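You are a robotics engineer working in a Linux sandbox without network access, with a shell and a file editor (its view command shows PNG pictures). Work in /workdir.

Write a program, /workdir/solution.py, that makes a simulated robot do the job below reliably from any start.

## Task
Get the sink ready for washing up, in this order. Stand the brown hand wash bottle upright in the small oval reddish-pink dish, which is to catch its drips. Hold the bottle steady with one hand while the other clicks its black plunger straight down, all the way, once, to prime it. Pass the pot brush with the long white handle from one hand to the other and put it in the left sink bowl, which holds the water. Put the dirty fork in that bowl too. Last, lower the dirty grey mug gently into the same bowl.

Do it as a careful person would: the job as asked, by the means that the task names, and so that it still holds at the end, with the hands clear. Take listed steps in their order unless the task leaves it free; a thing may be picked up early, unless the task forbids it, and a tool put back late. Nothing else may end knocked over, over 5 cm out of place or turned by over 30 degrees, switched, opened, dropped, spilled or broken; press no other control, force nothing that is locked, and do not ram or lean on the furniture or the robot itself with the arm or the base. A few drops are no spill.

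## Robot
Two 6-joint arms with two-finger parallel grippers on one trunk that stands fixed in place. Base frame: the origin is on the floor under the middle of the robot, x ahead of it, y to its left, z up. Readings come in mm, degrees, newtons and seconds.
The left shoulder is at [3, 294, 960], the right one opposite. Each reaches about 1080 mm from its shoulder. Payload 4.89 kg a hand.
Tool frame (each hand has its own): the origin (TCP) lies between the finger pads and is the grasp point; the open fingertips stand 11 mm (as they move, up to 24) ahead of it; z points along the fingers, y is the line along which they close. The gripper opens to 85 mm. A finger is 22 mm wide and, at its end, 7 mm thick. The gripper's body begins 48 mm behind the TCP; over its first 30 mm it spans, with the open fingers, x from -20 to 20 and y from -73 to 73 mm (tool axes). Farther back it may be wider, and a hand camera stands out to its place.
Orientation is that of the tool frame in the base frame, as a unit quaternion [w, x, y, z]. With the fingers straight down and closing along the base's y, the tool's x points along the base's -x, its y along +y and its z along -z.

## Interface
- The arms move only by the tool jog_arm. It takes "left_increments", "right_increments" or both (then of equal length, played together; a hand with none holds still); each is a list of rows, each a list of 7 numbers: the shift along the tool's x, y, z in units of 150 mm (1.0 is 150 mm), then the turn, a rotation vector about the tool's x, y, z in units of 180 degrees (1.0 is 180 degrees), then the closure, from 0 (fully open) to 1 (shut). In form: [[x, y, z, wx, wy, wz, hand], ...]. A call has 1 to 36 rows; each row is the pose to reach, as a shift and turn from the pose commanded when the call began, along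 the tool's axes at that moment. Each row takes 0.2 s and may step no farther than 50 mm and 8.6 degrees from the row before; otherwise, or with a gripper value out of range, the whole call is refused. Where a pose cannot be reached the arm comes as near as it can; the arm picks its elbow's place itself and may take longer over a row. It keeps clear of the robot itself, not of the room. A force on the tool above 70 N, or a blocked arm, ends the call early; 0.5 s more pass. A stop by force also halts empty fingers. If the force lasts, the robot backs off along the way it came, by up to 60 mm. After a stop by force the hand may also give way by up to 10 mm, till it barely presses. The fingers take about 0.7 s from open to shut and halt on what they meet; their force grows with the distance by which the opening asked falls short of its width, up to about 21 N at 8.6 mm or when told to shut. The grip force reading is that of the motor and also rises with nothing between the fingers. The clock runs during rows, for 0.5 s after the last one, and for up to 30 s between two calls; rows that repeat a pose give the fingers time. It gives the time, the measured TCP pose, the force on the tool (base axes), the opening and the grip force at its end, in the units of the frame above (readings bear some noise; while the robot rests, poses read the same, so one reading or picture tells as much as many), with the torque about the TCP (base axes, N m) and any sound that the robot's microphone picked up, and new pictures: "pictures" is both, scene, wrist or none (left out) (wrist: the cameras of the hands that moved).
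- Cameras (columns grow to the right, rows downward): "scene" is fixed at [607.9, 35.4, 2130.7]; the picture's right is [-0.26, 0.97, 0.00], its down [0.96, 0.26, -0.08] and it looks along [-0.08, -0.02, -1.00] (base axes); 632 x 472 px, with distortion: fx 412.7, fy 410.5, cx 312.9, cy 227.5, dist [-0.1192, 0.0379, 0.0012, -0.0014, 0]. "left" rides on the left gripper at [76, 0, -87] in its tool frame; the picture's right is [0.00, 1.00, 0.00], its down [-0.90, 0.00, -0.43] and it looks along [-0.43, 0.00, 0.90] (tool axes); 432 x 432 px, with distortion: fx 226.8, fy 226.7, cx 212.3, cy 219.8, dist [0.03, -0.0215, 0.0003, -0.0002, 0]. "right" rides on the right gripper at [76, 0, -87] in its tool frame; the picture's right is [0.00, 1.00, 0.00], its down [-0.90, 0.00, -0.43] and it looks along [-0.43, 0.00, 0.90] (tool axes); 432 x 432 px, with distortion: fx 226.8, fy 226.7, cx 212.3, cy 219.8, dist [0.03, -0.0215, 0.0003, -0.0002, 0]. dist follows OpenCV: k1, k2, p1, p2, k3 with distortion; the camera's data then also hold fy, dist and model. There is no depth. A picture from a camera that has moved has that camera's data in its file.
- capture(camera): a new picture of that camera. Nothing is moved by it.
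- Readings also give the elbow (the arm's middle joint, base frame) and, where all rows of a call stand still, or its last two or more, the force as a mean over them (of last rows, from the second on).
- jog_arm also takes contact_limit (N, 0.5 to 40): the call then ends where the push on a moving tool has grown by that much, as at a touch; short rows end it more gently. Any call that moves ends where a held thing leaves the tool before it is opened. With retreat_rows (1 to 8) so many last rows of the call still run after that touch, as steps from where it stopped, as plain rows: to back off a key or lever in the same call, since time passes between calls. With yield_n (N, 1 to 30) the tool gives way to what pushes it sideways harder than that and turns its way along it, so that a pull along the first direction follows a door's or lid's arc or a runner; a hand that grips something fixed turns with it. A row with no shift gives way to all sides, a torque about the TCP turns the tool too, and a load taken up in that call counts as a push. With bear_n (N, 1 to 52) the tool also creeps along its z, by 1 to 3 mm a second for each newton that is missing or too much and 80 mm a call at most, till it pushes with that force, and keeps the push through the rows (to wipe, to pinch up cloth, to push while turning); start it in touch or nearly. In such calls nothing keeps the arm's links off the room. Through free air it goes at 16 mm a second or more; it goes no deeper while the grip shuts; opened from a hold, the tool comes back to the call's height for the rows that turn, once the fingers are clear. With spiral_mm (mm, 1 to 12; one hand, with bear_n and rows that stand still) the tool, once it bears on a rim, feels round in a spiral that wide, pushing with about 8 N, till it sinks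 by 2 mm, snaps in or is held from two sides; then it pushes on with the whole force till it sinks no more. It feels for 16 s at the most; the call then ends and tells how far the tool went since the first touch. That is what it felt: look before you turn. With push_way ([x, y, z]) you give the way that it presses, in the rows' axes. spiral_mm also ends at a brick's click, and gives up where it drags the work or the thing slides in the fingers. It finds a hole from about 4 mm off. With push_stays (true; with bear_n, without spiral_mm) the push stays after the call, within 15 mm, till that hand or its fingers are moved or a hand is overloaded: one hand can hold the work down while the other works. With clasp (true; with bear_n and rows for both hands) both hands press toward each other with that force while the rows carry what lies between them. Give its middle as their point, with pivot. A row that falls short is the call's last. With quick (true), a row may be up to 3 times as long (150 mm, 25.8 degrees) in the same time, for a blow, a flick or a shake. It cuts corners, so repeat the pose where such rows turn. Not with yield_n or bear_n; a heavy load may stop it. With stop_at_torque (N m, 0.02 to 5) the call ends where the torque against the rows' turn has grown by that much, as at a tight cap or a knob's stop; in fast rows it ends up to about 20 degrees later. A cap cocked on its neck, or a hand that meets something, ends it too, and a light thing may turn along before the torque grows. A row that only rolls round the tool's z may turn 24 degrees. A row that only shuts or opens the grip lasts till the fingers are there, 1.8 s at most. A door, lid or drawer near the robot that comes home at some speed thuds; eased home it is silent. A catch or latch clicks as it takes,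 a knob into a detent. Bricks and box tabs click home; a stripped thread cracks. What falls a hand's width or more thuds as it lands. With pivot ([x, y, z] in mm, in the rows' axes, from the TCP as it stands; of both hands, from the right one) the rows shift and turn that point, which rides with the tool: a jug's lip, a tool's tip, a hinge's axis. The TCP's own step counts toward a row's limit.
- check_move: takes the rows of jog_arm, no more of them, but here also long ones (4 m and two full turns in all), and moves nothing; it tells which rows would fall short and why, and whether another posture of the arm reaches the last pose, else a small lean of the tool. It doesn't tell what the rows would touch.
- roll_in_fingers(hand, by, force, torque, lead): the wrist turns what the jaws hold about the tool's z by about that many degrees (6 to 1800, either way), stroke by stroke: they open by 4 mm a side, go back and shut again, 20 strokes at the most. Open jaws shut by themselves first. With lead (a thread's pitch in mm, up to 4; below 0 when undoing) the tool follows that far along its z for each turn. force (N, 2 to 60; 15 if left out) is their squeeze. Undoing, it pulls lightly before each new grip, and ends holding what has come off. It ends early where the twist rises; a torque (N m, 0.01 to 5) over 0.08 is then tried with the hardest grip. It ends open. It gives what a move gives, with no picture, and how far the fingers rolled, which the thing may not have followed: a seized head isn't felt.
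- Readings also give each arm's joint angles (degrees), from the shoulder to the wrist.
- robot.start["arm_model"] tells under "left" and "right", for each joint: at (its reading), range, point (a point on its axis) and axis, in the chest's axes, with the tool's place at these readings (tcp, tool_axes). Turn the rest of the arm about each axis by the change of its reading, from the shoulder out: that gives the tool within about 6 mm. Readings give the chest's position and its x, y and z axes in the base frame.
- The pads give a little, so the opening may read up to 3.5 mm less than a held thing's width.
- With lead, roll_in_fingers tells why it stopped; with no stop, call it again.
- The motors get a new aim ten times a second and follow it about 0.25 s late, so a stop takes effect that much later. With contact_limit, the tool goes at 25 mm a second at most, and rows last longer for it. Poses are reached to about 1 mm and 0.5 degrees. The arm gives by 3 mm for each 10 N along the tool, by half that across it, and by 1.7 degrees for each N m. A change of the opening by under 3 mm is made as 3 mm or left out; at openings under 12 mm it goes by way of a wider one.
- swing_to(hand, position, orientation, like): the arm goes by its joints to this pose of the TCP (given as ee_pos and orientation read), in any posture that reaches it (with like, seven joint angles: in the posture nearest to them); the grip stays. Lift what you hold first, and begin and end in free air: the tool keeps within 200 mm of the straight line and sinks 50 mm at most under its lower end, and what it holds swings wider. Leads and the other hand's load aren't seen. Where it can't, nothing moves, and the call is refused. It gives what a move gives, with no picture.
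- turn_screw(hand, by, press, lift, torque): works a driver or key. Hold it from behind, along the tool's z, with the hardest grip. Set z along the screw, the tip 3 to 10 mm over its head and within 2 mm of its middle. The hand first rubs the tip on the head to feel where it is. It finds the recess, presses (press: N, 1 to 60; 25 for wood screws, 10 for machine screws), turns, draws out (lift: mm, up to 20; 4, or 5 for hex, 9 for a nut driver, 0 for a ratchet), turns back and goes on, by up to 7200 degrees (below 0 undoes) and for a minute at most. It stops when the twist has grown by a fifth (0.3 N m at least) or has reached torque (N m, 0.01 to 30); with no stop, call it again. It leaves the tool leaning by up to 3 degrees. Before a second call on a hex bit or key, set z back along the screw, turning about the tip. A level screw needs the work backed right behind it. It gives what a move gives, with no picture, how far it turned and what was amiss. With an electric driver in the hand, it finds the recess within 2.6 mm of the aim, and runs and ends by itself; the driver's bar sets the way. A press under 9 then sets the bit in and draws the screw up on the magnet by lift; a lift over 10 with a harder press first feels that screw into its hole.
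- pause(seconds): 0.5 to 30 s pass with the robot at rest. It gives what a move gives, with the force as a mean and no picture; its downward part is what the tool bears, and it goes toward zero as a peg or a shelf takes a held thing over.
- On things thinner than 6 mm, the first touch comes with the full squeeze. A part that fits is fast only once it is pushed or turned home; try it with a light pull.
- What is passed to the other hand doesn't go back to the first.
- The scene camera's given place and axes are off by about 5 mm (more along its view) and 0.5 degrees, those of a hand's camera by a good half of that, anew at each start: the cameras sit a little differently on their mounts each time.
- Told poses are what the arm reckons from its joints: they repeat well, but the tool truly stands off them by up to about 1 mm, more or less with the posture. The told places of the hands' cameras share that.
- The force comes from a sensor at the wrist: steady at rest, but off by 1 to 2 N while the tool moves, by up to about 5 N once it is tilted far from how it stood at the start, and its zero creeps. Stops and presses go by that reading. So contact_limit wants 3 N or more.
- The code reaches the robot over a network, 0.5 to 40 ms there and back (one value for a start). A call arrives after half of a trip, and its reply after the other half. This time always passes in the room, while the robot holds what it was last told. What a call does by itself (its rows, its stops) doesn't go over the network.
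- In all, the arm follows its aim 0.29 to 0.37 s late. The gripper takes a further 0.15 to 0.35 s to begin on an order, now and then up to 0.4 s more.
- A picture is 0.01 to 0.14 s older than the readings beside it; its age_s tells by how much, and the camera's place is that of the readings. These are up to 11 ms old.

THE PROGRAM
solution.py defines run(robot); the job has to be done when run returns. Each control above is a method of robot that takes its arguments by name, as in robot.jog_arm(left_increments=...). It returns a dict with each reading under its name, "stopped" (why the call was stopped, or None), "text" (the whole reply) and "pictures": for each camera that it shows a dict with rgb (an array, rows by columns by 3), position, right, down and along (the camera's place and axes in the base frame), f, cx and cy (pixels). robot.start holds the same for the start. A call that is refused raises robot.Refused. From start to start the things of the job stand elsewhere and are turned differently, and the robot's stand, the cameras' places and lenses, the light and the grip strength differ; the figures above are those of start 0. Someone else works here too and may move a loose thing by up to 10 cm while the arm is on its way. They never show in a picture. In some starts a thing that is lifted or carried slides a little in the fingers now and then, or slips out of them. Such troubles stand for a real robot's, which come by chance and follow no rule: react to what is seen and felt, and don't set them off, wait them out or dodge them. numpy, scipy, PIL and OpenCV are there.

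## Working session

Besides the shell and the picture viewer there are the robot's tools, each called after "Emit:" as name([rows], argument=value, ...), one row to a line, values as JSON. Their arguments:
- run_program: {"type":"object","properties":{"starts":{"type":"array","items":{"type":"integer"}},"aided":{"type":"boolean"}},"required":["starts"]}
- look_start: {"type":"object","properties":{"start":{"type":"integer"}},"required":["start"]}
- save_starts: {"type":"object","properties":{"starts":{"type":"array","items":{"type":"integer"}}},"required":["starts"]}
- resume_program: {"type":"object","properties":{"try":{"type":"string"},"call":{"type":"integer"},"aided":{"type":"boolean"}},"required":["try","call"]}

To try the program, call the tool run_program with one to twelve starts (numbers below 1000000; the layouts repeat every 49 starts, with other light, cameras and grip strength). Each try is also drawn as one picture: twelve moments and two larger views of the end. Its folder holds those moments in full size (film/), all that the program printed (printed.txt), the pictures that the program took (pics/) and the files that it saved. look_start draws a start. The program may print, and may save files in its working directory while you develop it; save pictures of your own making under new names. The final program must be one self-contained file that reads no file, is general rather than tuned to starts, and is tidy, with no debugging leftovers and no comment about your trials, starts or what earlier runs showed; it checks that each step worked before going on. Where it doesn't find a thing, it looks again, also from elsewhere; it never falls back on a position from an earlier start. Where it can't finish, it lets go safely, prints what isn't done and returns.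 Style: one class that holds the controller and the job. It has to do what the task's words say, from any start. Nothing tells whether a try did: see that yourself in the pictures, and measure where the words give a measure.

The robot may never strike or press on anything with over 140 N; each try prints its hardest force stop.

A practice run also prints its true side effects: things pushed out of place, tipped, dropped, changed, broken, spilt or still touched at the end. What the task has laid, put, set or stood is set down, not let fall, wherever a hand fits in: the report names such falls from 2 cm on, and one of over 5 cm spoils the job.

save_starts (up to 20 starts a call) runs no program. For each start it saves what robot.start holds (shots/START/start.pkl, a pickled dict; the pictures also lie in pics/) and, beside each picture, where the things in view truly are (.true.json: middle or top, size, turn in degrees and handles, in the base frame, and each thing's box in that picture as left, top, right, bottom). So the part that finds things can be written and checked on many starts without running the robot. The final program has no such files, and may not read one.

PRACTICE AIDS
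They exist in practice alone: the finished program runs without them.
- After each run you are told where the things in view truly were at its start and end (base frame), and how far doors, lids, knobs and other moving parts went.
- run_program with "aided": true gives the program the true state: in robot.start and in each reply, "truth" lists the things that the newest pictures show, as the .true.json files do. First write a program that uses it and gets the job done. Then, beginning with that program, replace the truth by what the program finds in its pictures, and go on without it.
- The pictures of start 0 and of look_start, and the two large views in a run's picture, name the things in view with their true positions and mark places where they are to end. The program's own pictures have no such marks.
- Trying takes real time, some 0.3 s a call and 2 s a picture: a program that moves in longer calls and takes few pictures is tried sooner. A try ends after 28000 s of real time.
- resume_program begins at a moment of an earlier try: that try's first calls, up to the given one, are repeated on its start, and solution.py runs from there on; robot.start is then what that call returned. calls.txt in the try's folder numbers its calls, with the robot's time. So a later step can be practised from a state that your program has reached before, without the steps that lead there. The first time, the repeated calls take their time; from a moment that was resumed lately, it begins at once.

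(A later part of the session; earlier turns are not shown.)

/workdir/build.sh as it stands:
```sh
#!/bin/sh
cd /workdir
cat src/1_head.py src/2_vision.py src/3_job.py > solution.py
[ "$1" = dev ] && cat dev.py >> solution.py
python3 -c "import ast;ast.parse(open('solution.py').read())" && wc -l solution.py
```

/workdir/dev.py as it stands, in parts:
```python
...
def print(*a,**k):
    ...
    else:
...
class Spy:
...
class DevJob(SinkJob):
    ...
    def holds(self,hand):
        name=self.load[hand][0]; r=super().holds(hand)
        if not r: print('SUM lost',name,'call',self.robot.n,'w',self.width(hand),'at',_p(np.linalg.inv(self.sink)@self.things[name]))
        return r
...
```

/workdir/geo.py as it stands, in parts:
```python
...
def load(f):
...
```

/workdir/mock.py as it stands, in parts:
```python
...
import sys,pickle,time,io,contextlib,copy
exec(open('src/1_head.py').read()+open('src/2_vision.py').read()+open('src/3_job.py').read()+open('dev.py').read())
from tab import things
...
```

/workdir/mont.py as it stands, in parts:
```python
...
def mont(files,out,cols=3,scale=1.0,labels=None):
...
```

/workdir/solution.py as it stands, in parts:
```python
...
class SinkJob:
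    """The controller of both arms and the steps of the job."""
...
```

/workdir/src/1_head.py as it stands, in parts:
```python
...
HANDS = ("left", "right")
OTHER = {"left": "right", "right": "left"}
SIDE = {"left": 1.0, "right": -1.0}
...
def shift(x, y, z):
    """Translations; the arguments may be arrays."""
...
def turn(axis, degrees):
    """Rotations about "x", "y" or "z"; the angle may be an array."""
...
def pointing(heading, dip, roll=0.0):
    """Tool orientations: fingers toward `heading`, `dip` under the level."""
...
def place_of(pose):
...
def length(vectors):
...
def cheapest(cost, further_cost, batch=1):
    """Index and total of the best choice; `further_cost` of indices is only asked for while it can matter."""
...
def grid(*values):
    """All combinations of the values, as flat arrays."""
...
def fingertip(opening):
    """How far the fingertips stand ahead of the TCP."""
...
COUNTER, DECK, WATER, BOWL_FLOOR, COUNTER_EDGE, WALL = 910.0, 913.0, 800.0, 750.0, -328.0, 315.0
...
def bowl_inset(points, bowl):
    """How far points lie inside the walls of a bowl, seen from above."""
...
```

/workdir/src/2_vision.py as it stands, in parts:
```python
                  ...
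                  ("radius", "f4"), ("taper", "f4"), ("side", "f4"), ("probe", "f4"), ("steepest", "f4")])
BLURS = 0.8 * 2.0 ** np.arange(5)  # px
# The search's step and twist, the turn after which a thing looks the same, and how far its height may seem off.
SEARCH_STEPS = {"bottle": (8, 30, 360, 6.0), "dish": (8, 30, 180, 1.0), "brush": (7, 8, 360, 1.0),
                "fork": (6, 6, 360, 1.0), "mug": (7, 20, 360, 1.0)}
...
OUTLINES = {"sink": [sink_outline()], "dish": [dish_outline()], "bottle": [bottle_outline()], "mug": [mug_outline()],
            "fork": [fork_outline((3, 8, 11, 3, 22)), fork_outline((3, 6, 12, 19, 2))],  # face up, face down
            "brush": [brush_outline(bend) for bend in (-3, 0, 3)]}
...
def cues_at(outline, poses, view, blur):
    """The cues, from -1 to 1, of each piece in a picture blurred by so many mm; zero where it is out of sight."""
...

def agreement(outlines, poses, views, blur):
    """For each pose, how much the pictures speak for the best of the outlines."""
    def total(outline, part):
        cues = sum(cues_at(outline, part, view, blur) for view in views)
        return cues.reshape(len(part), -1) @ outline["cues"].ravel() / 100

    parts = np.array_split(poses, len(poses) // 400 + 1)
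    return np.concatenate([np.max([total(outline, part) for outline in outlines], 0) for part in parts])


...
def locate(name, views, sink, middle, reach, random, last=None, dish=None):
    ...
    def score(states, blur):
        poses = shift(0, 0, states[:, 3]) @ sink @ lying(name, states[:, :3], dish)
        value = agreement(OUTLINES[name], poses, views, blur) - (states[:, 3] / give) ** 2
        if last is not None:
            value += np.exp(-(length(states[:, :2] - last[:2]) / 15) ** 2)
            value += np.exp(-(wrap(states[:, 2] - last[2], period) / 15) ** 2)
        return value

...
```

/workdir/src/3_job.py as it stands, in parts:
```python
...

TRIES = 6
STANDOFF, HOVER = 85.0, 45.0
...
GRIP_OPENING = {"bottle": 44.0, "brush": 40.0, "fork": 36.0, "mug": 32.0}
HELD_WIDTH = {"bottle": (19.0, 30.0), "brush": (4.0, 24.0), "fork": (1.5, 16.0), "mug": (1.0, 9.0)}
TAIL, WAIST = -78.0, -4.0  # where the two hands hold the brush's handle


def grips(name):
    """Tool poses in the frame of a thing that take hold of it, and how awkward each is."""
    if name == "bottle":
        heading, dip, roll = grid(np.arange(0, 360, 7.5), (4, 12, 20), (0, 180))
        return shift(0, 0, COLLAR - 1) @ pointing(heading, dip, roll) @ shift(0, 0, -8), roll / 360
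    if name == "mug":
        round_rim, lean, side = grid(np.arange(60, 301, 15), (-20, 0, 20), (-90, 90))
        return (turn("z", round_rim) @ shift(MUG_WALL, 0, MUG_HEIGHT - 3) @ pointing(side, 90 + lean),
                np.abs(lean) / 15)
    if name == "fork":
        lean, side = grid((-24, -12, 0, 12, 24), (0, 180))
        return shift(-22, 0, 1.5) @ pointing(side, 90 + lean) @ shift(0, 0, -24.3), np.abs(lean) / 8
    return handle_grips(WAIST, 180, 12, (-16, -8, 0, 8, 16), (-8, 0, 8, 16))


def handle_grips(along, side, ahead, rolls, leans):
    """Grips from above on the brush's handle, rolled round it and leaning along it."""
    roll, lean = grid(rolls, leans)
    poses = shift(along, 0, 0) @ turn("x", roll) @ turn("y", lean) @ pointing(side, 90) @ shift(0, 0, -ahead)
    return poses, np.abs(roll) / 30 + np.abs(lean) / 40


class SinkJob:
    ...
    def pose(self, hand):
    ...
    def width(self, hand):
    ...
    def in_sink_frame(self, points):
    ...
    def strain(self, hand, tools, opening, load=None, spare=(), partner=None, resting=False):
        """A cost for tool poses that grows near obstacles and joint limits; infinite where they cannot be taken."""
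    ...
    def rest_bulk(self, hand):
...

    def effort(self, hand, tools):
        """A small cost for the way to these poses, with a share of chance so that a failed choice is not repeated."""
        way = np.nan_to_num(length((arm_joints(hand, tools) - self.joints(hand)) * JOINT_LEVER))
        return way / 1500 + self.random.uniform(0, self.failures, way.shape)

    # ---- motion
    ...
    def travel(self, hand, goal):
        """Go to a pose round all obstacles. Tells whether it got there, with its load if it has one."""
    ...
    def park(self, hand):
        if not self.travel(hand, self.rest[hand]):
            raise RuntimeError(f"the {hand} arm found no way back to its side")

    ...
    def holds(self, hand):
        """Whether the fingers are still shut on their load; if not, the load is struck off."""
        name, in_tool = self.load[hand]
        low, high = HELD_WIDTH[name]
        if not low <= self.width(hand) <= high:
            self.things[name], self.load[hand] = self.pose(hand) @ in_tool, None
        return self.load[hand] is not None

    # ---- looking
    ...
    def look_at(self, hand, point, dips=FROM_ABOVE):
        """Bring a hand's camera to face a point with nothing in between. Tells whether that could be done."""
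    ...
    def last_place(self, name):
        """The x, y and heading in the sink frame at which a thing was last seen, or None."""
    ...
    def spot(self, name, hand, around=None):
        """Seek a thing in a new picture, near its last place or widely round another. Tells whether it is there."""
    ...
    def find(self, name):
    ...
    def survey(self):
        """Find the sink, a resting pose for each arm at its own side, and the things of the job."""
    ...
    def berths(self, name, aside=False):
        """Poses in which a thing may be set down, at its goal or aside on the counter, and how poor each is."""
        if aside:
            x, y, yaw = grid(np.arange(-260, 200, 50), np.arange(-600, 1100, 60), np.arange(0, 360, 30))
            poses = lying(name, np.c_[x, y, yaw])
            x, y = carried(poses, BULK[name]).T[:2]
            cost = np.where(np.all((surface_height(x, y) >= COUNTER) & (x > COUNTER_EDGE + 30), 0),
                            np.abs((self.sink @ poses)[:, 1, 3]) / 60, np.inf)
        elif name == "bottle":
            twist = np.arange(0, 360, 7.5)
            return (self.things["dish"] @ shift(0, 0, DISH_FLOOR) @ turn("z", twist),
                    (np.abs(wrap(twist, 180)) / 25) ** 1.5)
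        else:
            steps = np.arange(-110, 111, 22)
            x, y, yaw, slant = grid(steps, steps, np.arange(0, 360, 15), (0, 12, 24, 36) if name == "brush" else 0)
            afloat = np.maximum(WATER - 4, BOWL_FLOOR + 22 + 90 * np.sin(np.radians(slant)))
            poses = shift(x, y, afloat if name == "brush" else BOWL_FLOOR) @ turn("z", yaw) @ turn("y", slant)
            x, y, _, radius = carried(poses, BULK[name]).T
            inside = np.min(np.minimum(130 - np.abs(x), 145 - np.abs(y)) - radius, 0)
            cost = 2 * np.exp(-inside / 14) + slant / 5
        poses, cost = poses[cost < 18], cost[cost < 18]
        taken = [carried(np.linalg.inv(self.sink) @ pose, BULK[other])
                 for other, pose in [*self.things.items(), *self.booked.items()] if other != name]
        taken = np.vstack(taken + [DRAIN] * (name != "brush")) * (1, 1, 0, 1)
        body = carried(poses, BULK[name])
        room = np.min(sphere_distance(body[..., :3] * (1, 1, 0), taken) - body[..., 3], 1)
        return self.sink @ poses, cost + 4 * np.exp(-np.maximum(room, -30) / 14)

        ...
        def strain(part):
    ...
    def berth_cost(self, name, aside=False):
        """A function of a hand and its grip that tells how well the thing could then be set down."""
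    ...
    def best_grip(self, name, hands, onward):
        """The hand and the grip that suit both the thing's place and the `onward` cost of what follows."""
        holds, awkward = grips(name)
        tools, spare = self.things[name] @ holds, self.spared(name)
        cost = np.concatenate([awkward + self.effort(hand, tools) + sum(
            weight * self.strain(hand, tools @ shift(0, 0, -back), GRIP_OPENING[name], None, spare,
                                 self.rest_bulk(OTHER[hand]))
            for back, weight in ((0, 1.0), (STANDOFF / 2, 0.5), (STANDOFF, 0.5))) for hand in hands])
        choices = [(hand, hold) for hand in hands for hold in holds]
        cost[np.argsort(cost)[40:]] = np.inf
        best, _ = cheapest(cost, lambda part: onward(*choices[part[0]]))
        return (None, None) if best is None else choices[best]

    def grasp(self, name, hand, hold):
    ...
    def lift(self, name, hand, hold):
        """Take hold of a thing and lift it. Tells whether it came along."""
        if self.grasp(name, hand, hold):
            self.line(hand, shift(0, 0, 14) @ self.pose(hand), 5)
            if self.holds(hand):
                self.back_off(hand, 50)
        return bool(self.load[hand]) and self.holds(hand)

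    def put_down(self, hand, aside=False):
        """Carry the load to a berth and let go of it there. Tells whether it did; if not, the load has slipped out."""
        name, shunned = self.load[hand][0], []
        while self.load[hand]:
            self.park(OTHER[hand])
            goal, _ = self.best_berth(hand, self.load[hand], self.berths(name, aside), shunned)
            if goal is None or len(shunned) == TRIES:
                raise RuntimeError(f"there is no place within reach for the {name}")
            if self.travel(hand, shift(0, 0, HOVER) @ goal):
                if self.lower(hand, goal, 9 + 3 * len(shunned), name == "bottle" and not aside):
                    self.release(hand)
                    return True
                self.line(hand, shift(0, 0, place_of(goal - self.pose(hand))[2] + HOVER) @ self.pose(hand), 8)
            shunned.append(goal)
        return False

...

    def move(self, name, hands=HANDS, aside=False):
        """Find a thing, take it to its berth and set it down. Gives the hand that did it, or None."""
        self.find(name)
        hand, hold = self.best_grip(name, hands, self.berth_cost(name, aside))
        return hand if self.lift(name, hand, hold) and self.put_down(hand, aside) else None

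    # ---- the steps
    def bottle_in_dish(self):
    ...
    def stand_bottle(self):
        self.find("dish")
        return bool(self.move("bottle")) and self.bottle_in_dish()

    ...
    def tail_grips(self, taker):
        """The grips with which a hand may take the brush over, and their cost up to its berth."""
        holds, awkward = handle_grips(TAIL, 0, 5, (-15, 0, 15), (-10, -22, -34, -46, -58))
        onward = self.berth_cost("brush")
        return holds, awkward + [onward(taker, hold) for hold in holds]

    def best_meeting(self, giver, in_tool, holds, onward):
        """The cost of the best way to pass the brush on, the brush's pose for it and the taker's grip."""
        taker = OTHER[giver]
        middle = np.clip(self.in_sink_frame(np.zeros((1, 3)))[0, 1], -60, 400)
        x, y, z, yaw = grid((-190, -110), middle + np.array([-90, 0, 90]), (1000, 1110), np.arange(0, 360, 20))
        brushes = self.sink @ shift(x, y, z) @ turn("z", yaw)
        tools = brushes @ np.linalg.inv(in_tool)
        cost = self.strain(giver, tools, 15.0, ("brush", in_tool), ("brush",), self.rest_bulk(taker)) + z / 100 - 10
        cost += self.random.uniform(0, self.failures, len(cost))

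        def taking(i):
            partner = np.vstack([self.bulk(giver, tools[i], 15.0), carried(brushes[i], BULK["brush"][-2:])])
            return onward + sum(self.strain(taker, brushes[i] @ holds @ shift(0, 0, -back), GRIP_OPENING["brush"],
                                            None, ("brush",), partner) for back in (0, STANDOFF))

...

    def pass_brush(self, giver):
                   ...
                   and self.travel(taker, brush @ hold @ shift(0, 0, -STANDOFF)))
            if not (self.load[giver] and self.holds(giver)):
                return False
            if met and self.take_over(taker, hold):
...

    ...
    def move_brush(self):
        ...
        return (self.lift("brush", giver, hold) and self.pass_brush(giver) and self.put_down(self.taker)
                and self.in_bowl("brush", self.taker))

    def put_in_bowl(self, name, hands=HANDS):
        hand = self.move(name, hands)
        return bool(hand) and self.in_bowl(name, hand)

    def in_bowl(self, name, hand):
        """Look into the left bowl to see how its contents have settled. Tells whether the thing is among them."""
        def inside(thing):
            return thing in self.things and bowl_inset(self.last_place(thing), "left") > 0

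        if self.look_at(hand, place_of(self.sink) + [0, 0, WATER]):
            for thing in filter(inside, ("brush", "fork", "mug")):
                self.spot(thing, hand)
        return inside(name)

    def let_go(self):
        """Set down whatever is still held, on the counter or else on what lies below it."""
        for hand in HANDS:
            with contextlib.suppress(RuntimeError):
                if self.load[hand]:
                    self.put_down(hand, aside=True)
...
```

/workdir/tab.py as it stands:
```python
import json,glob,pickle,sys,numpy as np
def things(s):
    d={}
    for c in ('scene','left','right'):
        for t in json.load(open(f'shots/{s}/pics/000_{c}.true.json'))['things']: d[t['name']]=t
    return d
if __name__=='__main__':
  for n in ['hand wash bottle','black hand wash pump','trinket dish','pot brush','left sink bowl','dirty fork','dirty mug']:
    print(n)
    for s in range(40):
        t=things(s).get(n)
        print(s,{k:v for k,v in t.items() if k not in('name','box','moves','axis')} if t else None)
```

```bash
cd /workdir && cp -r src src_ctx4 && cat > ed.py <<'E'
def sub(f,a,b):
    f={'1':'src/1_head.py','2':'src/2_vision.py','3':'src/3_job.py'}.get(f,f)
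    s=open(f).read(); assert s.count(a)==1,(f,a,s.count(a)); open(f,'w').write(s.replace(a,b))
E
python3 - <<'E'
from ed import sub
sub('2','''def agreement(outlines, poses, views, blur):
    """For each pose, how much the pictures speak for the best of the outlines."""
    def total(outline, part):
        cues = sum(cues_at(outline, part, view, blur) for view in views)
        return cues.reshape(len(part), -1) @ outline["cues"].ravel() / 100

    parts = np.array_split(poses, len(poses) // 400 + 1)
''','''def agreement(outlines, poses, views, blur, wet=False):
    """For each pose, how much the pictures speak for the best of the outlines. Less is asked where it is wet."""
    def total(outline, part):
        cues = sum(cues_at(outline, poses[part], view, blur) for view in views)
        cues[..., 4] *= demand[part, None]
        return cues.reshape(len(part), -1) @ outline["cues"].ravel() / 100

    demand = np.where(wet, WET_DEMAND, np.ones(len(poses)))
    parts = np.array_split(np.arange(len(poses)), len(poses) // 400 + 1)
''')
sub('2','''BLURS = 0.8 * 2.0 ** np.arange(5)  # px
''','''BLURS = 0.8 * 2.0 ** np.arange(5)  # px
WET_DEMAND = 0.75  # in the water, things look pale and drown in glare
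''')
sub('2','''        value = agreement(OUTLINES[name], poses, views, blur) - (states[:, 3] / give) ** 2
''','''        value = agreement(OUTLINES[name], poses, views, blur, bowl_inset(states, "left") > 20)
        value -= (states[:, 3] / give) ** 2
''')
sub('3','''        lean, side = grid((-24, -12, 0, 12, 24), (0, 180))
        return shift(-22, 0, 1.5) @ pointing(side, 90 + lean) @ shift(0, 0, -24.3), np.abs(lean) / 8
    return handle_grips(WAIST, 180, 12, (-16, -8, 0, 8, 16), (-8, 0, 8, 16))


def handle_grips(along, side, ahead, rolls, leans):
    """Grips from above on the brush's handle, rolled round it and leaning along it."""
    roll, lean = grid(rolls, leans)
    poses = shift(along, 0, 0) @ turn("x", roll) @ turn("y", lean) @ pointing(side, 90) @ shift(0, 0, -ahead)
    return poses, np.abs(roll) / 30 + np.abs(lean) / 40
''','''        along, side, roll, lean = grid((-62, -42, -22, -2), (0, 180), (-12, 0, 12), (-24, -12, 0, 12, 24))
        return (shift(0, 0, 1.5 + 0.35 * np.abs(roll)) @ handle_grips(along, side, roll, lean, fingertip(9)),
                np.abs(along + 22) / 10 + np.abs(roll) / 3 + np.abs(lean) / 8)
    along, side, roll, lean = grid((-50, -4, 24), (0, 180), (-32, -16, -8, 0, 8, 16, 32), (-24, -8, 0, 8, 16, 32))
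    return (handle_grips(along, side, roll, lean, 12),
            np.abs(along + 4) / 8 + (180 - side) / 45 + (roll / 20) ** 2 + (lean / 24) ** 2)


def handle_grips(along, side, roll, lean, ahead):
    """Grips from above on a handle that lies along x, `ahead` of the TCP, rolled round it and leaning along it."""
    return shift(along, 0, 0) @ turn("x", roll) @ turn("y", lean) @ pointing(side, 90) @ shift(0, 0, -ahead)
''')
sub('3','''TAIL, WAIST = -78.0, -4.0  # where the two hands hold the brush's handle
''','')
sub('3','''        holds, awkward = handle_grips(TAIL, 0, 5, (-15, 0, 15), (-10, -22, -34, -46, -58))
        onward = self.berth_cost("brush")
        return holds, awkward + [onward(taker, hold) for hold in holds]
''','''        roll, lean = grid((-15, 0, 15), (-10, -22, -34, -46, -58))
        holds, onward = handle_grips(-78, 0, roll, lean, 5), self.berth_cost("brush")
        return holds, np.abs(roll) / 30 + np.abs(lean) / 40 + [onward(taker, hold) for hold in holds]
''')
sub('3','''        """The grips with which a hand may take the brush over, and their cost up to its berth."""''','''        """The grips with which a hand may take the brush over by its tail, and their cost up to its berth."""''')
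sub('3','''        cost = np.concatenate([awkward + self.effort(hand, tools) + sum(
            weight * self.strain(hand, tools @ shift(0, 0, -back), GRIP_OPENING[name], None, spare,
                                 self.rest_bulk(OTHER[hand]))
            for back, weight in ((0, 1.0), (STANDOFF / 2, 0.5), (STANDOFF, 0.5))) for hand in hands])
        choices = [(hand, hold) for hand in hands for hold in holds]
        cost[np.argsort(cost)[40:]] = np.inf
        best, _ = cheapest(cost, lambda part: onward(*choices[part[0]]))
        return (None, None) if best is None else choices[best]
''','''        costs, choices = [], []
        for hand in hands:
            cost = awkward + self.effort(hand, tools)
            for back, weight in ((0, 1.0), (STANDOFF / 2, 0.5), (STANDOFF, 0.5)):
                cost += weight * self.strain(hand, tools @ shift(0, 0, -back), GRIP_OPENING[name], None, spare,
                                             self.rest_bulk(OTHER[hand]))
            shortlist = np.argsort(cost)[:30]
            costs += list(cost[shortlist])
            choices += [(hand, hold) for hold in holds[shortlist]]
        best, _ = cheapest(np.array(costs), lambda part: onward(*choices[part[0]]))
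        return (None, None) if best is None else choices[best]
''')
sub('3','''        if not self.travel(hand, self.rest[hand]):
            raise''','''        if not any(self.travel(hand, self.rest[hand]) for _ in range(3)):
            raise''')
sub('3','''        """Whether the fingers are still shut on their load; if not, the load is struck off."""
        name, in_tool = self.load[hand]
        low, high = HELD_WIDTH[name]
        if not low <= self.width(hand) <= high:
            self.things[name], self.load[hand] = self.pose(hand) @ in_tool, None
        return self.load[hand] is not None
''','''        """Whether the fingers are shut on a load; one that has slipped out is struck off."""
        if self.load[hand]:
            name, in_tool = self.load[hand]
            low, high = HELD_WIDTH[name]
            if not low <= self.width(hand) <= high:
                self.things[name], self.load[hand] = self.pose(hand) @ in_tool, None
        return self.load[hand] is not None
''')
sub('3','''        return bool(self.load[hand]) and self.holds(hand)
''','''        return self.holds(hand)
''')
sub('3','''        while self.load[hand]:
            self.park(OTHER[hand])
            goal, _''','''        while self.holds(hand):
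            self.park(OTHER[hand])
            goal, _''')
sub('3','''            if not (self.load[giver] and self.holds(giver)):
''','''            if not self.holds(giver):
''')
sub('3','''        return way / 1500 + self.random.uniform(0, self.failures, way.shape)
''','''        return way / 1500 + self.whim(way.shape)
''')
sub('3','''    def effort(self, hand, tools):
        """A small cost for the way to these poses, with a share of chance so that a failed choice is not repeated."""
''','''    def whim(self, shape):
        """Costs drawn by chance, so that a choice that has failed is not made again and again."""
        return self.random.uniform(0, min(self.failures, 4), shape)

    def effort(self, hand, tools):
        """A small cost for the way to these poses."""
''')
sub('3','''        middle = np.clip(self.in_sink_frame(np.zeros((1, 3)))[0, 1], -60, 400)
        x, y, z, yaw = grid((-190, -110), middle + np.array([-90, 0, 90]), (1000, 1110), np.arange(0, 360, 20))
''','''        middle = np.clip(self.in_sink_frame(np.zeros((1, 3)))[0, 1], -60, 400)
        x, y, z, yaw = grid((-190, -110), np.arange(middle + 90, min(middle - 100, 0), -90), (1000, 1110),
                            np.arange(0, 360, 20))
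''')
sub('3','''        cost = self.strain(giver, tools, 15.0, ("brush", in_tool), ("brush",), self.rest_bulk(taker)) + z / 100 - 10
        cost += self.random.uniform(0, self.failures, len(cost))
''','''        cost = self.strain(giver, tools, 15.0, ("brush", in_tool), ("brush",), self.rest_bulk(taker))
        cost += length(np.c_[x + 110, y, z - 1000]) / 80 + self.whim(len(cost))  # best low over the bowl, as it drips
''')
sub('3','(0, 12, 24, 36) if name','(0, 10, 20, 29) if name')
sub('3','TRIES = 6','TRIES = 8')
sub('3','''    def put_in_bowl(self, name, hands=HANDS):
        hand = self.move(name, hands)
        return bool(hand) and self.in_bowl(name, hand)

    def in_bowl(self, name, hand):
        """Look into the left bowl to see how its contents have settled. Tells whether the thing is among them."""
        def inside(thing):
            return thing in self.things and bowl_inset(self.last_place(thing), "left") > 0

        if self.look_at(hand, place_of(self.sink) + [0, 0, WATER]):
            for thing in filter(inside, ("brush", "fork", "mug")):
                self.spot(thing, hand)
        return inside(name)
''','''    def put_in_bowl(self, name, hands=HANDS):
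        """Set a thing down in the left bowl. One that has slipped into it is taken up again and set down."""
        self.find(name)
        hand, hold = self.best_grip(name, hands, self.berth_cost(name))
        if hand is None and self.in_bowl(name):
            print(f"The {name} has slipped into the left bowl, and no hand can get at it to set it down anew.")
            return True
        return self.lift(name, hand, hold) and self.put_down(hand) and self.settled(name, hand)

    def in_bowl(self, name):
        return name in self.things and bowl_inset(self.last_place(name), "left") > 0

    def settled(self, name, hand):
        """Look into the left bowl to see how its contents have settled. Tells whether the thing is among them."""
        if self.look_at(hand, place_of(self.sink) + [0, 0, WATER]):
            for thing in filter(self.in_bowl, ("brush", "fork", "mug")):
                self.spot(thing, hand)
        return self.in_bowl(name)
''')
sub('3','''                and self.in_bowl("brush", self.taker))''','''                and self.settled("brush", self.taker))''')
sub('3','''    def move(self, name, hands=HANDS, aside=False):
        """Find a thing, take it to its berth and set it down. Gives the hand that did it, or None."""
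        self.find(name)
        hand, hold = self.best_grip(name, hands, self.berth_cost(name, aside))
        return hand if self.lift(name, hand, hold) and self.put_down(hand, aside) else None
''','''    def move(self, name, aside=False):
        """Find a thing, take it to its berth and set it down. Tells whether that went well."""
        self.find(name)
        hand, hold = self.best_grip(name, HANDS, self.berth_cost(name, aside))
        return self.lift(name, hand, hold) and self.put_down(hand, aside)
''')
sub('3','''        return bool(self.move("bottle")) and self.bottle_in_dish()''','''        return self.move("bottle") and self.bottle_in_dish()''')
sub('dev.py','''        name=self.load[hand][0]; r=super().holds(hand)
        if not r: print''','''        name=self.load[hand] and self.load[hand][0]; r=super().holds(hand)
        if name and not r: print''')
E
./build.sh dev; cat mock.py; python3 -c "
exec(open('src/1_head.py').read()); print(fingertip(9),fingertip(0),fingertip(36))"
```

```text
1478 solution.py
import os; os.environ['OMP_NUM_THREADS']=os.environ['OPENBLAS_NUM_THREADS']='1'
import sys,pickle,time,io,contextlib,copy
exec(open('src/1_head.py').read()+open('src/2_vision.py').read()+open('src/3_job.py').read()+open('dev.py').read())
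from tab import things
MOCK=True
class Refused(Exception): pass
class Mock:
    Refused=Refused
    def __init__(s,n):
        s.start=pickle.load(open(f'shots/{n}/start.pkl','rb')); s.tr=copy.deepcopy(things(n)); s.start['truth']=list(s.tr.values()); s.rep=dict(s.start); s.t=0
        s.T={h:SinkJob.pose(type('x',(),{'reading':s.start}),h) for h in HANDS}; s.mingap=(99,None)
    def jog_arm(s,**kw):
        rep=dict(s.rep); rep['stopped']=None; rep['text']=''; rep['truth']=None
        fr=sys._getframe(1); st=[]
        while fr: st.append(fr.f_code.co_name); fr=fr.f_back
        for h in HANDS:
            rows=kw.get(h+'_increments')
            if rows is None: continue
            rows=np.array(rows); assert 1<=len(rows)<=36 and np.isfinite(rows).all()
            P=shift(*(rows[:,:3]*150).T); P[:,:3,:3]=Rotation.from_rotvec(rows[:,3:6]*np.pi).as_matrix(); P=s.T[h]@P
            A=np.concatenate([[s.T[h]],P]); d,a=apart(A[:-1],A[1:])
            if d.max()>50 or a.max()>8.6: raise Refused(f'step {d.max()} {a.max()} {st}')
            q=arm_joints(h,A); 
            if not np.isfinite(q).all() or np.abs(np.diff(q,axis=0)).max()>30: print('!!! JUMP',np.abs(np.diff(q,axis=0)).max(0),st[:7])
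            T=P[-1]
            if 'contact_limit' in kw and 'lower' in st:
                nm,inn=s.job.load[h]; z={'bottle':914,'brush':700 if (T@inn)[2,3]<900 else 924}.get(nm,750); dz=z-(T@inn)[2,3]
                if dz>0: T=shift(0,0,dz)@T; rep['stopped']='touch'
            if 'bear_n' in kw: T=shift(0,0,-17)@T
            rep[h+'_contact_force']=[0,0,26*('bear_n' in kw)]
            s.T[h]=T; s.t+=0.5+(0.2*len(rows) if 'contact_limit' not in kw else max(0.2*len(rows),d.sum()/25))
            rep[h+'_ee_pos']=list(T[:3,3]); rep[h+'_orientation']=list(np.roll(Rotation.from_matrix(T[:3,:3]).as_quat(),1))
            rep[h+'_joint angles']=list(np.insert(arm_joints(h,T),2,0))
            w=85*(1-rows[-1,6])
            if w<1:
                w=rep[h+'_width'] if rep[h+'_width']<27 else 0
                if ('grasp' in st or 'take_over' in st) and 'set_fingers' in st:
                    f=sys._getframe(1)
                    while 'name' not in f.f_locals and f.f_code.co_name!='take_over': f=f.f_back
                    w={'bottle':25,'brush':14,'fork':7,'mug':3}[f.f_locals.get('name','brush')]
            rep[h+'_width']=w
        rep['t']=s.t; s.rep=rep; return rep
class MockJob(DevJob):
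    def check_cameras(self): pass
    def find_sink(self):
        b=self.robot.truth['left sink bowl']['top']; self.sink=shift(b[0],b[1],0.)
    def spot(self,name,hand,around=None):
        self.robot.n+=1
        if name not in self.things: self.things[name]=true_pose(name,self.robot.truth[_NAMES[name]])
        return True
def one(n,verbose=False):
    m=Mock(n); j=MockJob(Spy(m)); m.job=j; t=time.process_time()
    if verbose: j.run(); return
    buf=io.StringIO()
    with contextlib.redirect_stdout(buf):
        try: j.run()
        except Exception as e:
            import traceback; print('Stopped: EXC',traceback.format_exc()[-600:])
    L=buf.getvalue().split('\n')
    _print(n,f'sim {m.t:.0f}s calls {j.robot.n} cpu {time.process_time()-t:.0f}',' '.join(l.split()[1][0]+l.split()[2][0].upper() for l in L if l.startswith('   grip')),'sep',[l.split('sep ')[1].split()[0] for l in L if 'berth' in l and 'sep' in l][1:],[l.strip() for l in L if 'Stopped' in l or 'Not done' in l or 'FAILED' in l or '!!!' in l or 'SUM' in l],flush=True)
    open(f'v/mock{n}.txt','w').write(buf.getvalue())
if __name__=='__main__':
    if len(sys.argv)==2: one(int(sys.argv[1]),True)
    else:
        import multiprocessing as mp
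        with mp.Pool(2) as p: list(p.imap_unordered(one,range(int(sys.argv[1]),int(sys.argv[2])) if sys.argv[1]!='l' else map(int,sys.argv[2:])))
24.39570159231308 24.162311439898218 22.94421662063477
```

```bash
cd /workdir && cat > scen.py <<'E'


# ======================= DROP SCENARIO (dev only) =======================
class DropJob(DevJob):
    fuse=None; queue=()
    def play(self,hand,poses,**o):
        if self.load[hand] and self.opening[hand]==0 and self.queue and 'contact_limit' not in o and _sys._getframe(1).f_code.co_name=='travel':
            name,who=self.queue[0]
            if name==self.load[hand][0] and (who=='any' or (who=='taker')==(hand==self.taker)):
                self.queue.pop(0); k=max(1,int(len(poses)*self.dice.uniform(0.05,0.85)))
                super().play(hand,poses[:k]); self.opening[hand]=45.
                super().play(hand,poses[np.minimum(np.arange(k,k+3),len(poses)-1)]); self.opening[hand]=0.
                super().play(hand,self.pose(hand)[None].repeat(2,0)); print('SUM inject',name,hand,k,'of',len(poses)); return False
        return super().play(hand,poses,**o)
    def run(self):
        self.dice=np.random.default_rng(int(abs(self.reading['left_ee_pos'][0]*100+self.reading['right_ee_pos'][1]*1000)+self.robot.start['pictures']['left']['rgb'].sum()))
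        self.survey()
        for step,q in ((self.move_brush,[('brush','giver'),('brush','taker')]),(lambda: self.put_in_bowl('fork'),[('fork','any'),('fork','any')])):
            self.queue=q; self.failures=0
            try:
                while not step():
                    self.failures+=1
                    if self.failures>TRIES: raise RuntimeError('too many')
                print('SUM done after',self.failures)
            except RuntimeError as e: print('SUM FAIL',e); self.let_go()
        for h in HANDS: self.park(h)
def run(robot):
    job=DropJob(Spy(robot)); job.run()
    print('calls',job.robot.n,'t',job.reading['t'],'real',round(_tm.time()-job.robot.t0),'cpu',round(_tm.process_time()))
E
cat > res93.py <<'E'


# ======================= RESUME (dev only) =======================
def run(robot):
    job=DevJob(Spy(robot)); d=_pk.load(open('/workdir/runs/015_start93/lab_117_find_fork_right.pkl','rb'))
    job.sink,job.mount,job.things=d['sink'],d['mount'],d['things']; job.opening={'left':40.,'right':0.}
    job.rest={h:shift(330,640*SIDE[h],1280)@pointing(0,90) for h in HANDS}
    for name in ('fork','mug'):
        while not job.put_in_bowl(name): job.failures+=1
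    for h in HANDS: job.park(h)
E
grep -n "left the tool" runs/015_start93/calls.txt | cut -c1-150; sed -n 110,118p runs/015_start93/calls.txt | cut -c1-140; time python3 mock.py l 1 10 46 36 38 0
```

```text
110 311.1 s jog_arm
111 311.1 s capture
112 314.0 s jog_arm
113 315.5 s jog_arm
114 317.4 s jog_arm
115 320.9 s jog_arm
116 323.0 s jog_arm
117 323.0 s capture
118 330.8 s jog_arm
1 sim 292s calls 136 cpu 43 bL bR bR fR mL sep ['186', '12', '7'] ['route left margin 30 FAILED 2.5s']
10 sim 336s calls 156 cpu 45 bR bL bR bL fR mR sep ['60', '170', '31', '56'] ['route right margin 30 FAILED 2.2s', 'route right margin 30 FAILED 4.0s']
46 sim 281s calls 137 cpu 45 bR bR bR fR mL sep ['272', '22', '27'] []
36 sim 289s calls 137 cpu 47 bR bL bR fR mR sep ['180', '17', '52'] []
38 sim 284s calls 135 cpu 45 bR bR bR fR mL sep ['260', '10', '52'] ['route right margin 30 FAILED 2.4s']
0 sim 276s calls 134 cpu 48 bR bR bR fR mL sep ['193', '20', '27'] []
real	2m22.431s
user	4m31.759s
sys	0m2.845s
```

```bash
cd /workdir && ./build.sh dev && cat res93.py >> solution.py
```

```text
1478 solution.py
```

Emit:
resume_program(try="015_start93", call=115)

```text
start 93: the program ran to its end; ended at 459 s after 51 calls; force stops 0; side effects: used fork was dropped, not set down; dirty fork was let fall 12 cm into its place; picture: runs/016_start93/film.png
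truly, at the start (base frame, mm): hand wash bottle middle [919.0, 101.0, 1007.0], turned 109.0 degrees; trinket dish middle [423.0, 188.0, 919.0], turned 1.0 degrees; black hand wash pump middle [921.0, 102.0, 1122.0], slid to -0.0 (shut 0.0, open 12.0); pot brush middle [689.0, -572.0, 770.0], turned 12.0 degrees; left sink bowl top [688.0, -95.0, 751.0], turned -90.0 degrees; dirty fork middle [408.0, -278.0, 921.0], turned 96.0 degrees; dirty mug middle [577.0, 588.0, 957.0], turned -81.0 degrees
truly, at the end (base frame, mm): hand wash bottle middle [424.0, 182.0, 1007.0], turned -156.0 degrees; trinket dish middle [423.0, 188.0, 919.0], turned 1.0 degrees; black hand wash pump middle [423.0, 184.0, 1122.0], slid to -0.0 (shut 0.0, open 12.0); pot brush middle [669.0, 35.0, 804.0], turned 7.0 degrees; left sink bowl top [688.0, -95.0, 751.0], turned -90.0 degrees; dirty mug middle [612.0, -122.0, 797.0], turned 67.0 degrees; vinegar jug cap middle [576.0, -919.0, 1219.0], turned -89.0 degrees; big plastic cup middle [426.0, -928.0, 1052.0], turned -45.0 degrees; big plastic cup middle [426.0, -928.0, 1032.0], turned -113.0 degrees; big plastic cup middle [426.0, -928.0, 1012.0], turned -90.0 degrees; cleaning vinegar jug middle [572.0, -941.0, 1067.0], turned -89.0 degrees
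truly, parts that move: black hand wash pump slides from 0 (shut) to 12 (open) mm: -0 at the start, -0 to 12 on the way, -0 at the end; utensil drawer slides from 0 (shut) to 400 (open) mm: 0 at the start, 0 to 0 on the way, 0 at the end; grey hand soap pump slides from 0 (shut) to 12 (open) mm: -0 at the start, -0 to -0 on the way, -0 at the end; pull-down spray head slides from 0 (shut) to 60 (open) mm: -0 at the start, -0 to -0 on the way, -0 at the end; tap spout turns from 0 (shut) to -75 (open) degrees: 0 at the start, 0 to 0 on the way, 0 at the end; soap dispenser pump slides from 0 (shut) to 14 (open) mm: -0 at the start, -0 to -0 on the way, -0 at the end; tap lever turns from 0 (shut) to 40 (open) degrees: 0 at the start, 0 to 0 on the way, 0 at the end; tap heat collar turns from 0 (shut) to 60 (open) degrees: 0 at the start, 0 to 0 on the way, 0 at the end
SUM #28 spot mug left ok match 12.0 0.4s K[-17.9 702.1 -37.3] moved 94.0 45
```

```bash
cd /workdir && head -34 runs/016_start93/log.txt | cut -c1-220; ls runs/016_start93/pics | tr '\n' ' '
```

```text
#1 t324.4 R play<travel<<genexpr><look_at n14  p[ 686.8 -109.4  955.3] F[ 0.7 -0.4 -0.3] M[0.07, 0.07, 0.0] w0.0 g30.1  
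#2 spot fork right ok match 6.3 2.4s K[-13.2 -61.4  91.5] moved 120.3 16
   grip fork right gaps 45 2 22 z[   0.   -0. -100.] x[ -2.7 100.   -0. ] q[  9.7  38.8  95.5 134.3  90.   98.1] 2.8s
#3 t331.1 R play<set_fingers<grasp<lift n2  p[ 687.  -109.5  955.4] F[ 0.7 -0.3 -0.2] M[0.05, 0.08, -0.01] w36.0 g0.1  
#4 t339.0 R play<travel<grasp<lift n36  p[ 675.4 -178.6  860.3] F[ 1.1  0.  -0.7] M[0.0, 0.17, 0.01] w36.0 g0.0  
#5 spot fork right ok match 10.7 1.2s K[-10.9 -61.2  91.9] moved 2.3 0
#6 t343.5 R play<follow<line<feel n13 {'contact_limit': 6} p[ 676.6 -179.   814.7] F[0.4 0.2 0.3] M[-0.03, 0.06, 0.01] w36.0 g0.0  
#7 spot fork right ok match 10.8 1.1s K[-11.3 -61.1  91.4] moved 0.5 1
#8 t347.5 R play<follow<line<feel n11 {'contact_limit': 6} p[ 676.9 -179.1  776.1] F[ 0.5 -0.8  0.5] M[0.12, 0.08, -0.01] w36.0 g0.1  
#9 spot fork right ok match 7.0 1.1s K[-11.2 -61.7  91.7] moved 0.7 0
#10 t350.5 R play<set_fingers<grasp<lift n2  p[ 676.8 -179.   775.6] F[ 0.9 -0.5 -0.3] M[0.09, 0.12, 0.02] w9.2 g37.9  
#11 t352.0 R play<follow<line<lift n4  p[ 676.9 -178.8  789.5] F[ 0.2 -0.2 -0.6] M[0.04, 0.01, -0.02] w9.2 g37.5  
#12 t353.9 R play<follow<line<back_off n6  p[ 677.1 -178.8  840. ] F[ 0.2 -0.8 -1.6] M[0.1, 0.03, -0.02] w9.2 g37.7  
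   berth fork right K[  0. -88. 750.] yaw -165 tilt 0 cost 7.9 sep 50 armgap 45 q[  9.  42.  89. 131.  91.  -5.]
#13 t358.8 R play<travel<put_down<put_in_bowl n19  p[ 708.7 -178.8  820.1] F[ 0.2  0.2 -0.7] M[-0.02, 0.01, 0.01] w9.2 g38.0  
#14 t360.1 R play<follow<line<lower n3  p[ 708.7 -178.   811.2] F[-0.3 -0.3 -1.3] M[0.07, -0.08, 0.0] w9.2 g38.1  
#15 t363.7 R play<follow<line<feel n17 {'contact_limit': 4.0} p[ 709.2 -178.   775.2] F[ 1.  -0.1  1.2] M[0.02, 0.05, -0.02] w9.2 g37.9 stopped in row 15 (right hand): the force on the tool changed by as much as was aske
   lowered True [ 0.7  0.4 -0.4]
#16 t365.2 R play<set_fingers<release<put_down n2  p[ 709.2 -178.   775.3] F[0.9 0.  0.7] M[0.0, 0.1, -0.01] w36.4 g0.2  
#17 t367.7 R play<follow<line<back_off n9  p[ 708.6 -177.5  859.9] F[ 0.3  0.  -0.2] M[0.04, 0.03, -0.01] w36.4 g0.0  
#18 t372.4 R play<travel<<genexpr><look_at n20  p[ 677.9 -148.   997.6] F[ 0.7  0.  -1. ] M[0.07, 0.07, -0.01] w36.4 g0.1  
#19 spot brush right ok match 10.3 0.9s K[-17.5 121.9   4. ] moved 79.9 44
#20 spot fork right ok match 13.3 1.1s K[   0.5  -91.9 -164.5] moved 4.2 0
#21 t379.8 R play<travel<<genexpr><park n23  p[ 331.8 -639.6 1282.1] F[ 1.  -0.2 -0.8] M[0.05, 0.13, -0.01] w36.4 g0.0  
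#22 t385.3 L play<travel<<genexpr><look_at n24  p[ 532.9  640.3 1167.9] F[-1.   0.2 -0.1] M[-0.03, -0.15, 0.03] w40.5 g0.0  
#23 spot mug left ok match 22.5 0.8s K[-112.   699.7  -81.9] moved 2.0 1
   grip mug left gaps 82 68 78 z[  -0.    0. -100.] x[ 99.3 -12.   -0. ] q[-36.8  10.8  99.2 109.9  90.  136.4] 2.5s
#24 t390.2 L play<set_fingers<grasp<lift n2  p[ 532.8  640.4 1168. ] F[-0.7  0.3  0. ] M[-0.04, -0.09, 0.03] w32.5 g0.0  
#25 t392.6 L play<travel<grasp<lift n9  p[ 579.3  640.6 1086.6] F[-0.5  0.1  0.5] M[0.01, -0.07, 0.0] w32.5 g0.1  
#26 spot mug left ok match 18.7 0.4s K[-111.9  700.1  -81.9] moved 0.4 0
#27 t396.3 L play<follow<line<feel n13 {'contact_limit': 6} p[ 579.6  641.  1040. ] F[-0.3  0.2  0.1] M[-0.02, -0.03, 0.01] w32.5 g0.0  
SUM #28 spot mug left ok match 12.0 0.4s K[-17.9 702.1 -37.3] moved 94.0 45
#29 t398.4 L play<follow<line<back_off n5  p[ 579.5  641.  1087.9] F[-0.2  0.4 -0.4] M[-0.04, -0.02, 0.0] w32.5 g0.0  
#30 t405.9 L play<travel<<genexpr><look_at n34  p[ 709.5  571.5 1167.5] F[-0.4  0.1 -0.7] M[-0.01, -0.01, 0.0] w32.5 g0.2  
148_right.json 148_right.png 152_right.json 152_right.png 154_right.json 154_right.png 156_right.json 156_right.png 168_right.json 168_right.png 169_right.json 169_right.png 172_left.json 172_left.png 176_left.json 176_left.png 178_left.json 178_left.png 181_left.json 181_left.png 184_left.json 184_left.png 186_left.json 186_left.png 188_left.json 188_left.png 200_left.json 200_left.png 201_left.json 201_left.png 202_left.json 202_left.png 
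```

```bash
cd /workdir && for d in runs/012_* runs/014_* runs/015_*; do echo -n "${d#runs/}: "; awk '/berth/{for(i=1;i<=NF;i++) if($i=="berth") n=$(i+1)} /lowered/{ s=$0; gsub(/[\[\]]/," ",s); k=split(s,a," "); printf "%s %s  ", substr(n,1,2), a[k] } /SUM lost/{printf "LOST-%s  ",$3}' $d/log.txt; grep -h "set_fingers<grasp<lift" $d/log.txt | grep -o "w9\.[0-9] g[0-9.]*" | head -1; done; grep -l "lost" runs/011*/log.txt runs/009*/log.txt 2>/dev/null; grep -h -B3 -A1 "left the tool" runs/011*/log.txt runs/011*/printed.txt 2>/dev/null | grep "^#" | cut -c1-200 | head -20
```

```text
012_start10: bo -0.2  br 0.7  br -0.3  fo 1.2  mu 1.8  012_start11: bo -0.6  br 0.4  fo 0.4  mu 2.2  w9.1 g24.2
012_start15: bo -0.7  br -0.4  fo 0.8  mu 0.6  w9.0 g23.8
012_start19: bo -0.4  br -0.5  fo -0.8  mu 1.6  012_start20: bo -0.3  br 0.6  fo 0.4  mu 0.9  w9.2 g24.1
012_start21: bo -0.4  br 0.3  fo 0.9  mu 1.6  014_start22: bo -0.4  br 0.  fo 0.6  mu 1.3  w9.2 g31.7
014_start23: bo -0.6  br 0.4  fo 0.4  mu 1.8  w9.2 g19.4
014_start24: bo -0.3  br -0.1  fo 0.1  mu 1.3  w9.2 g31.6
014_start25: bo -0.4  br -0.4  fo 1.  mu 2.5  014_start26: bo 7.4  br 0.2  fo 0.6  mu 1.7  w9.2 g35.9
014_start27: bo -0.6  br 0.6  fo 0.9  mu 1.6  014_start28: bo -0.5  br -0.1  fo 0.4  mu 1.5  w9.1 g29.0
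014_start29: bo -0.8  br 0.2  fo -0.5  mu 3.2  014_start30: bo 2.6  br 0.8  fo 0.  mu 6.6  w9.2 g21.7
014_start31: bo 1.8  br 0.  fo 0.7  mu 5.9  w9.1 g40.7
014_start32: bo -0.5  br -0.5  fo 0.4  mu 1.4  w9.1 g26.9
014_start33: bo -0.6  br 0.6  fo 1.  mu 1.8  w9.4 g30.3
015_start83: bo -0.6  br 0.6  fo 0.6  mu 1.7  w9.2 g28.8
015_start84: bo 0.2  LOST-brush  br -0.1  fo 0.5  mu 4.  w9.2 g42.1
015_start85: bo -0.3  br 0.3  fo 0.1  mu 10.2  mu 9.7  015_start86: bo -0.2  br -0.7  fo -0.7  mu 1.7  015_start87: bo 0.3  br 0.2  fo -0.5  mu 1.6  015_start88: bo -0.6  br -0.6  fo 0.8  mu 7.5  015_start89: bo -0.4  br 0.  fo -0.4  mu 1.4  015_start90: bo -0.4  br -0.1  fo 0.6  mu 1.8  015_start91: bo 1.7  br 0.3  fo 0.2  mu 2.6  w9.2 g37.9
015_start92: bo -1.  br 0.4  fo 1.2  mu 2.  015_start93: bo -0.4  br 0.6  LOST-fork  LOST-fork  w9.2 g37.9
015_start94: bo 3.2  LOST-brush  br -0.6  LOST-fork  fo 1.  mu 3.6  w9.4 g27.6
runs/011_start12/log.txt
runs/011_start17/log.txt
runs/011_start8/log.txt
#62 t123.2 R play<play<line<feel n11 {'contact_limit': 6} p[ 585.8 -728.   776.5] F[-0.1  0.   0.2] M[0.0, -0.01, 0.03] w40.5 g0.0  
#64 t125.2 R play<play<set_fingers<shut_on n2  p[ 585.8 -728.1  776.6] F[0.3 0.6 0. ] M[-0.11, 0.03, 0.02] w12.9 g42.0  
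#65 t126.7 R play<play<line<fetch n4  p[ 586.1 -727.7  790.2] F[ 0.4 -0.3 -0.5] M[0.07, 0.08, -0.01] w12.9 g42.0  
#66 t128.2 R play<play<line<back_off n6  p[ 586.2 -728.   832.7] F[ 0.5  0.4 -0.6] M[-0.04, 0.11, 0.0] w0.0 g30.2 stopped in row 6 (right hand): the held thing left the tool; the commanded pose is now
#95 t206.3 R play<play<line<feel n11 {'contact_limit': 6} p[ 408.  -283.7  936. ] F[ 0.2  0.2 -0.3] M[-0.02, 0.03, 0.02] w36.5 g0.1  
#97 t207.8 R play<play<set_fingers<shut_on n2  p[ 408.1 -283.7  935.9] F[ 0.4  0.2 -0.1] M[-0.02, 0.04, 0.01] w8.7 g25.7  
#98 t209.2 R play<play<line<fetch n4  p[ 407.7 -283.7  950. ] F[-0.1  0.4 -1.1] M[-0.09, -0.02, 0.0] w8.7 g25.9  
#99 t210.8 R play<play<line<back_off n6  p[ 408.1 -284.   995.9] F[-0.2  0.2 -0.7] M[-0.03, -0.02, 0.0] w0.0 g21.1 stopped in row 6 (right hand): the held thing left the tool; the commanded pose is no
#100 t211.3 R play<play<line<back_off n2  p[ 420.2 -560.1  937.9] F[ 0.2 -0.8 -0.3] M[0.12, 0.04, 0.01] w35.7 g0.0  
#101 t213.0 R play<play<set_fingers<shut_on n2  p[ 420.2 -560.   937.9] F[ 0.3 -0.3 -0.4] M[0.04, 0.07, 0.0] w9.1 g39.2  
#102 t214.5 R play<play<line<fetch n4  p[ 419.8 -560.5  952.3] F[-0.2 -0.4 -1.2] M[0.07, -0.03, 0.0] w9.1 g38.4  
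#103 t216.2 R play<play<line<back_off n6  p[ 419.8 -560.4 1001.8] F[-0.4 -0.5 -1. ] M[0.08, -0.06, -0.01] w0.0 g31.1 stopped in row 6 (right hand): the held thing left the tool; the commanded pose is 
```

```bash
cd /workdir && python3 - <<'E'
import cv2
from mont import mont
ims=[cv2.imread('runs/015_start93/pics/125_right.png')[130:330,110:320],cv2.imread('runs/015_start93/pics/140_right.png')[130:330,110:320],cv2.imread('runs/016_start93/pics/156_right.png')[130:330,110:320]]
mont(ims,'v/a.png',3,2,['first grasp','second','in bowl'])
E
grep -i -h "sound\|thud" runs/015_start93/log.txt | head; sed -n '/NOT OK 115/,/^SUM lost/p' runs/015_start93/log.txt | tail -14 | cut -c1-300
```

```text
left_elbow: [2.0, 298.1, 1362.9]
right_ee_pos: [722.7, -166.3, 883.4]
right_orientation: [-0.001, -0.614, 0.79, 0.001]
right_contact_force: [0.3, -0.3, 0.3]
right_moment: [0.03, 0.04, 0.01]
right_width: 0.0
right_grip_force: 30.7
right_joint angles: [10.0, 35.8, 0.0, 81.4, 117.1, 90.0, -65.6]
right_elbow: [303.0, -370.1, 1305.1]
right joints allow a turn about the tool's z of: [240.0, -110.0]
chest position: [-0.2, 0.0, 960.0]
chest axes: [[1.0, 0.0, 0.0002], [0.0, 1.0, 0.0], [-0.0002, 0.0, 1.0]]
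stopped in row 14 (right hand): the held thing left the tool; the commanded pose is now the measured one
SUM lost fork call 115 w 0.0 at [ 40.4 -48.5 856.9] yaw 75 tilt 1
```

```bash
cd /workdir && ./build.sh dev && cat >> solution.py <<'E'
def run(robot):
    job=DevJob(Spy(robot)); hand,poses,_=_pk.load(open('/workdir/runs/015_start93/notok_115.pkl','rb'))
    job.opening={'left':40.,'right':0.}
    for i in range(0,len(poses),2):
        SinkJob.play(job,hand,poses[i:i+2],pictures='wrist')
        if job.width(hand)<1: break
E
```

```text
1478 solution.py
```

Emit:
resume_program(try="015_start93", call=114)

```text
start 93: the program ran to its end; ended at 323 s after 5 calls; force stops 0; side effects: used fork was dropped, not set down; dirty fork was let fall 17 cm into its place; picture: runs/017_start93/film.png
truly, at the start (base frame, mm): hand wash bottle middle [919.0, 101.0, 1007.0], turned 109.0 degrees; trinket dish middle [423.0, 188.0, 919.0], turned 1.0 degrees; black hand wash pump middle [921.0, 102.0, 1122.0], slid to -0.0 (shut 0.0, open 12.0); pot brush middle [689.0, -572.0, 770.0], turned 12.0 degrees; left sink bowl top [688.0, -95.0, 751.0], turned -90.0 degrees; dirty fork middle [408.0, -278.0, 921.0], turned 96.0 degrees; dirty mug middle [577.0, 588.0, 957.0], turned -81.0 degrees
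truly, at the end (base frame, mm): hand wash bottle middle [424.0, 182.0, 1007.0], turned -156.0 degrees; trinket dish middle [423.0, 188.0, 919.0], turned 1.0 degrees; black hand wash pump middle [423.0, 184.0, 1122.0], slid to -0.0 (shut 0.0, open 12.0); pot brush middle [678.0, -46.0, 802.0], turned 49.0 degrees; left sink bowl top [688.0, -95.0, 751.0], turned -90.0 degrees; dirty fork middle [657.0, -155.0, 762.0], turned 64.0 degrees; dirty mug middle [577.0, 588.0, 957.0], turned -81.0 degrees; tap heat collar middle [926.0, -338.0, 990.0], turned to 0.0 degrees (shut 0.0, open 60.0); tap lever middle [917.0, -349.0, 1041.0], turned to 0.0 degrees (shut 0.0, open 40.0); hand soap bottle middle [953.0, -19.0, 984.0], turned -63.0 degrees; pull-down spray head middle [730.0, -453.0, 1108.0], slid to -0.0 (shut 0.0, open 60.0); cutting board middle [979.0, -276.0, 1046.0], turned -90.0 degrees; grey hand soap pump middle [951.0, -20.0, 1078.0], slid to -0.0 (shut 0.0, open 12.0); cutlery holder middle [764.0, 205.0, 995.0], turned -90.0 degrees; dish soap bottle middle [971.0, -463.0, 987.0], turned -84.0 degrees; dish soap cap middle [971.0, -463.0, 1065.0], turned -84.0 degrees
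truly, parts that move: black hand wash pump slides from 0 (shut) to 12 (open) mm: -0 at the start, -0 to 12 on the way, -0 at the end; utensil drawer slides from 0 (shut) to 400 (open) mm: 0 at the start, 0 to 0 on the way, 0 at the end; grey hand soap pump slides from 0 (shut) to 12 (open) mm: -0 at the start, -0 to -0 on the way, -0 at the end; pull-down spray head slides from 0 (shut) to 60 (open) mm: -0 at the start, -0 to -0 on the way, -0 at the end; tap spout turns from 0 (shut) to -75 (open) degrees: 0 at the start, 0 to 0 on the way, 0 at the end; soap dispenser pump slides from 0 (shut) to 14 (open) mm: -0 at the start, -0 to -0 on the way, -0 at the end; tap lever turns from 0 (shut) to 40 (open) degrees: 0 at the start, 0 to 0 on the way, 0 at the end; tap heat collar turns from 0 (shut) to 60 (open) degrees: 0 at the start, 0 to 0 on the way, 0 at the end
```

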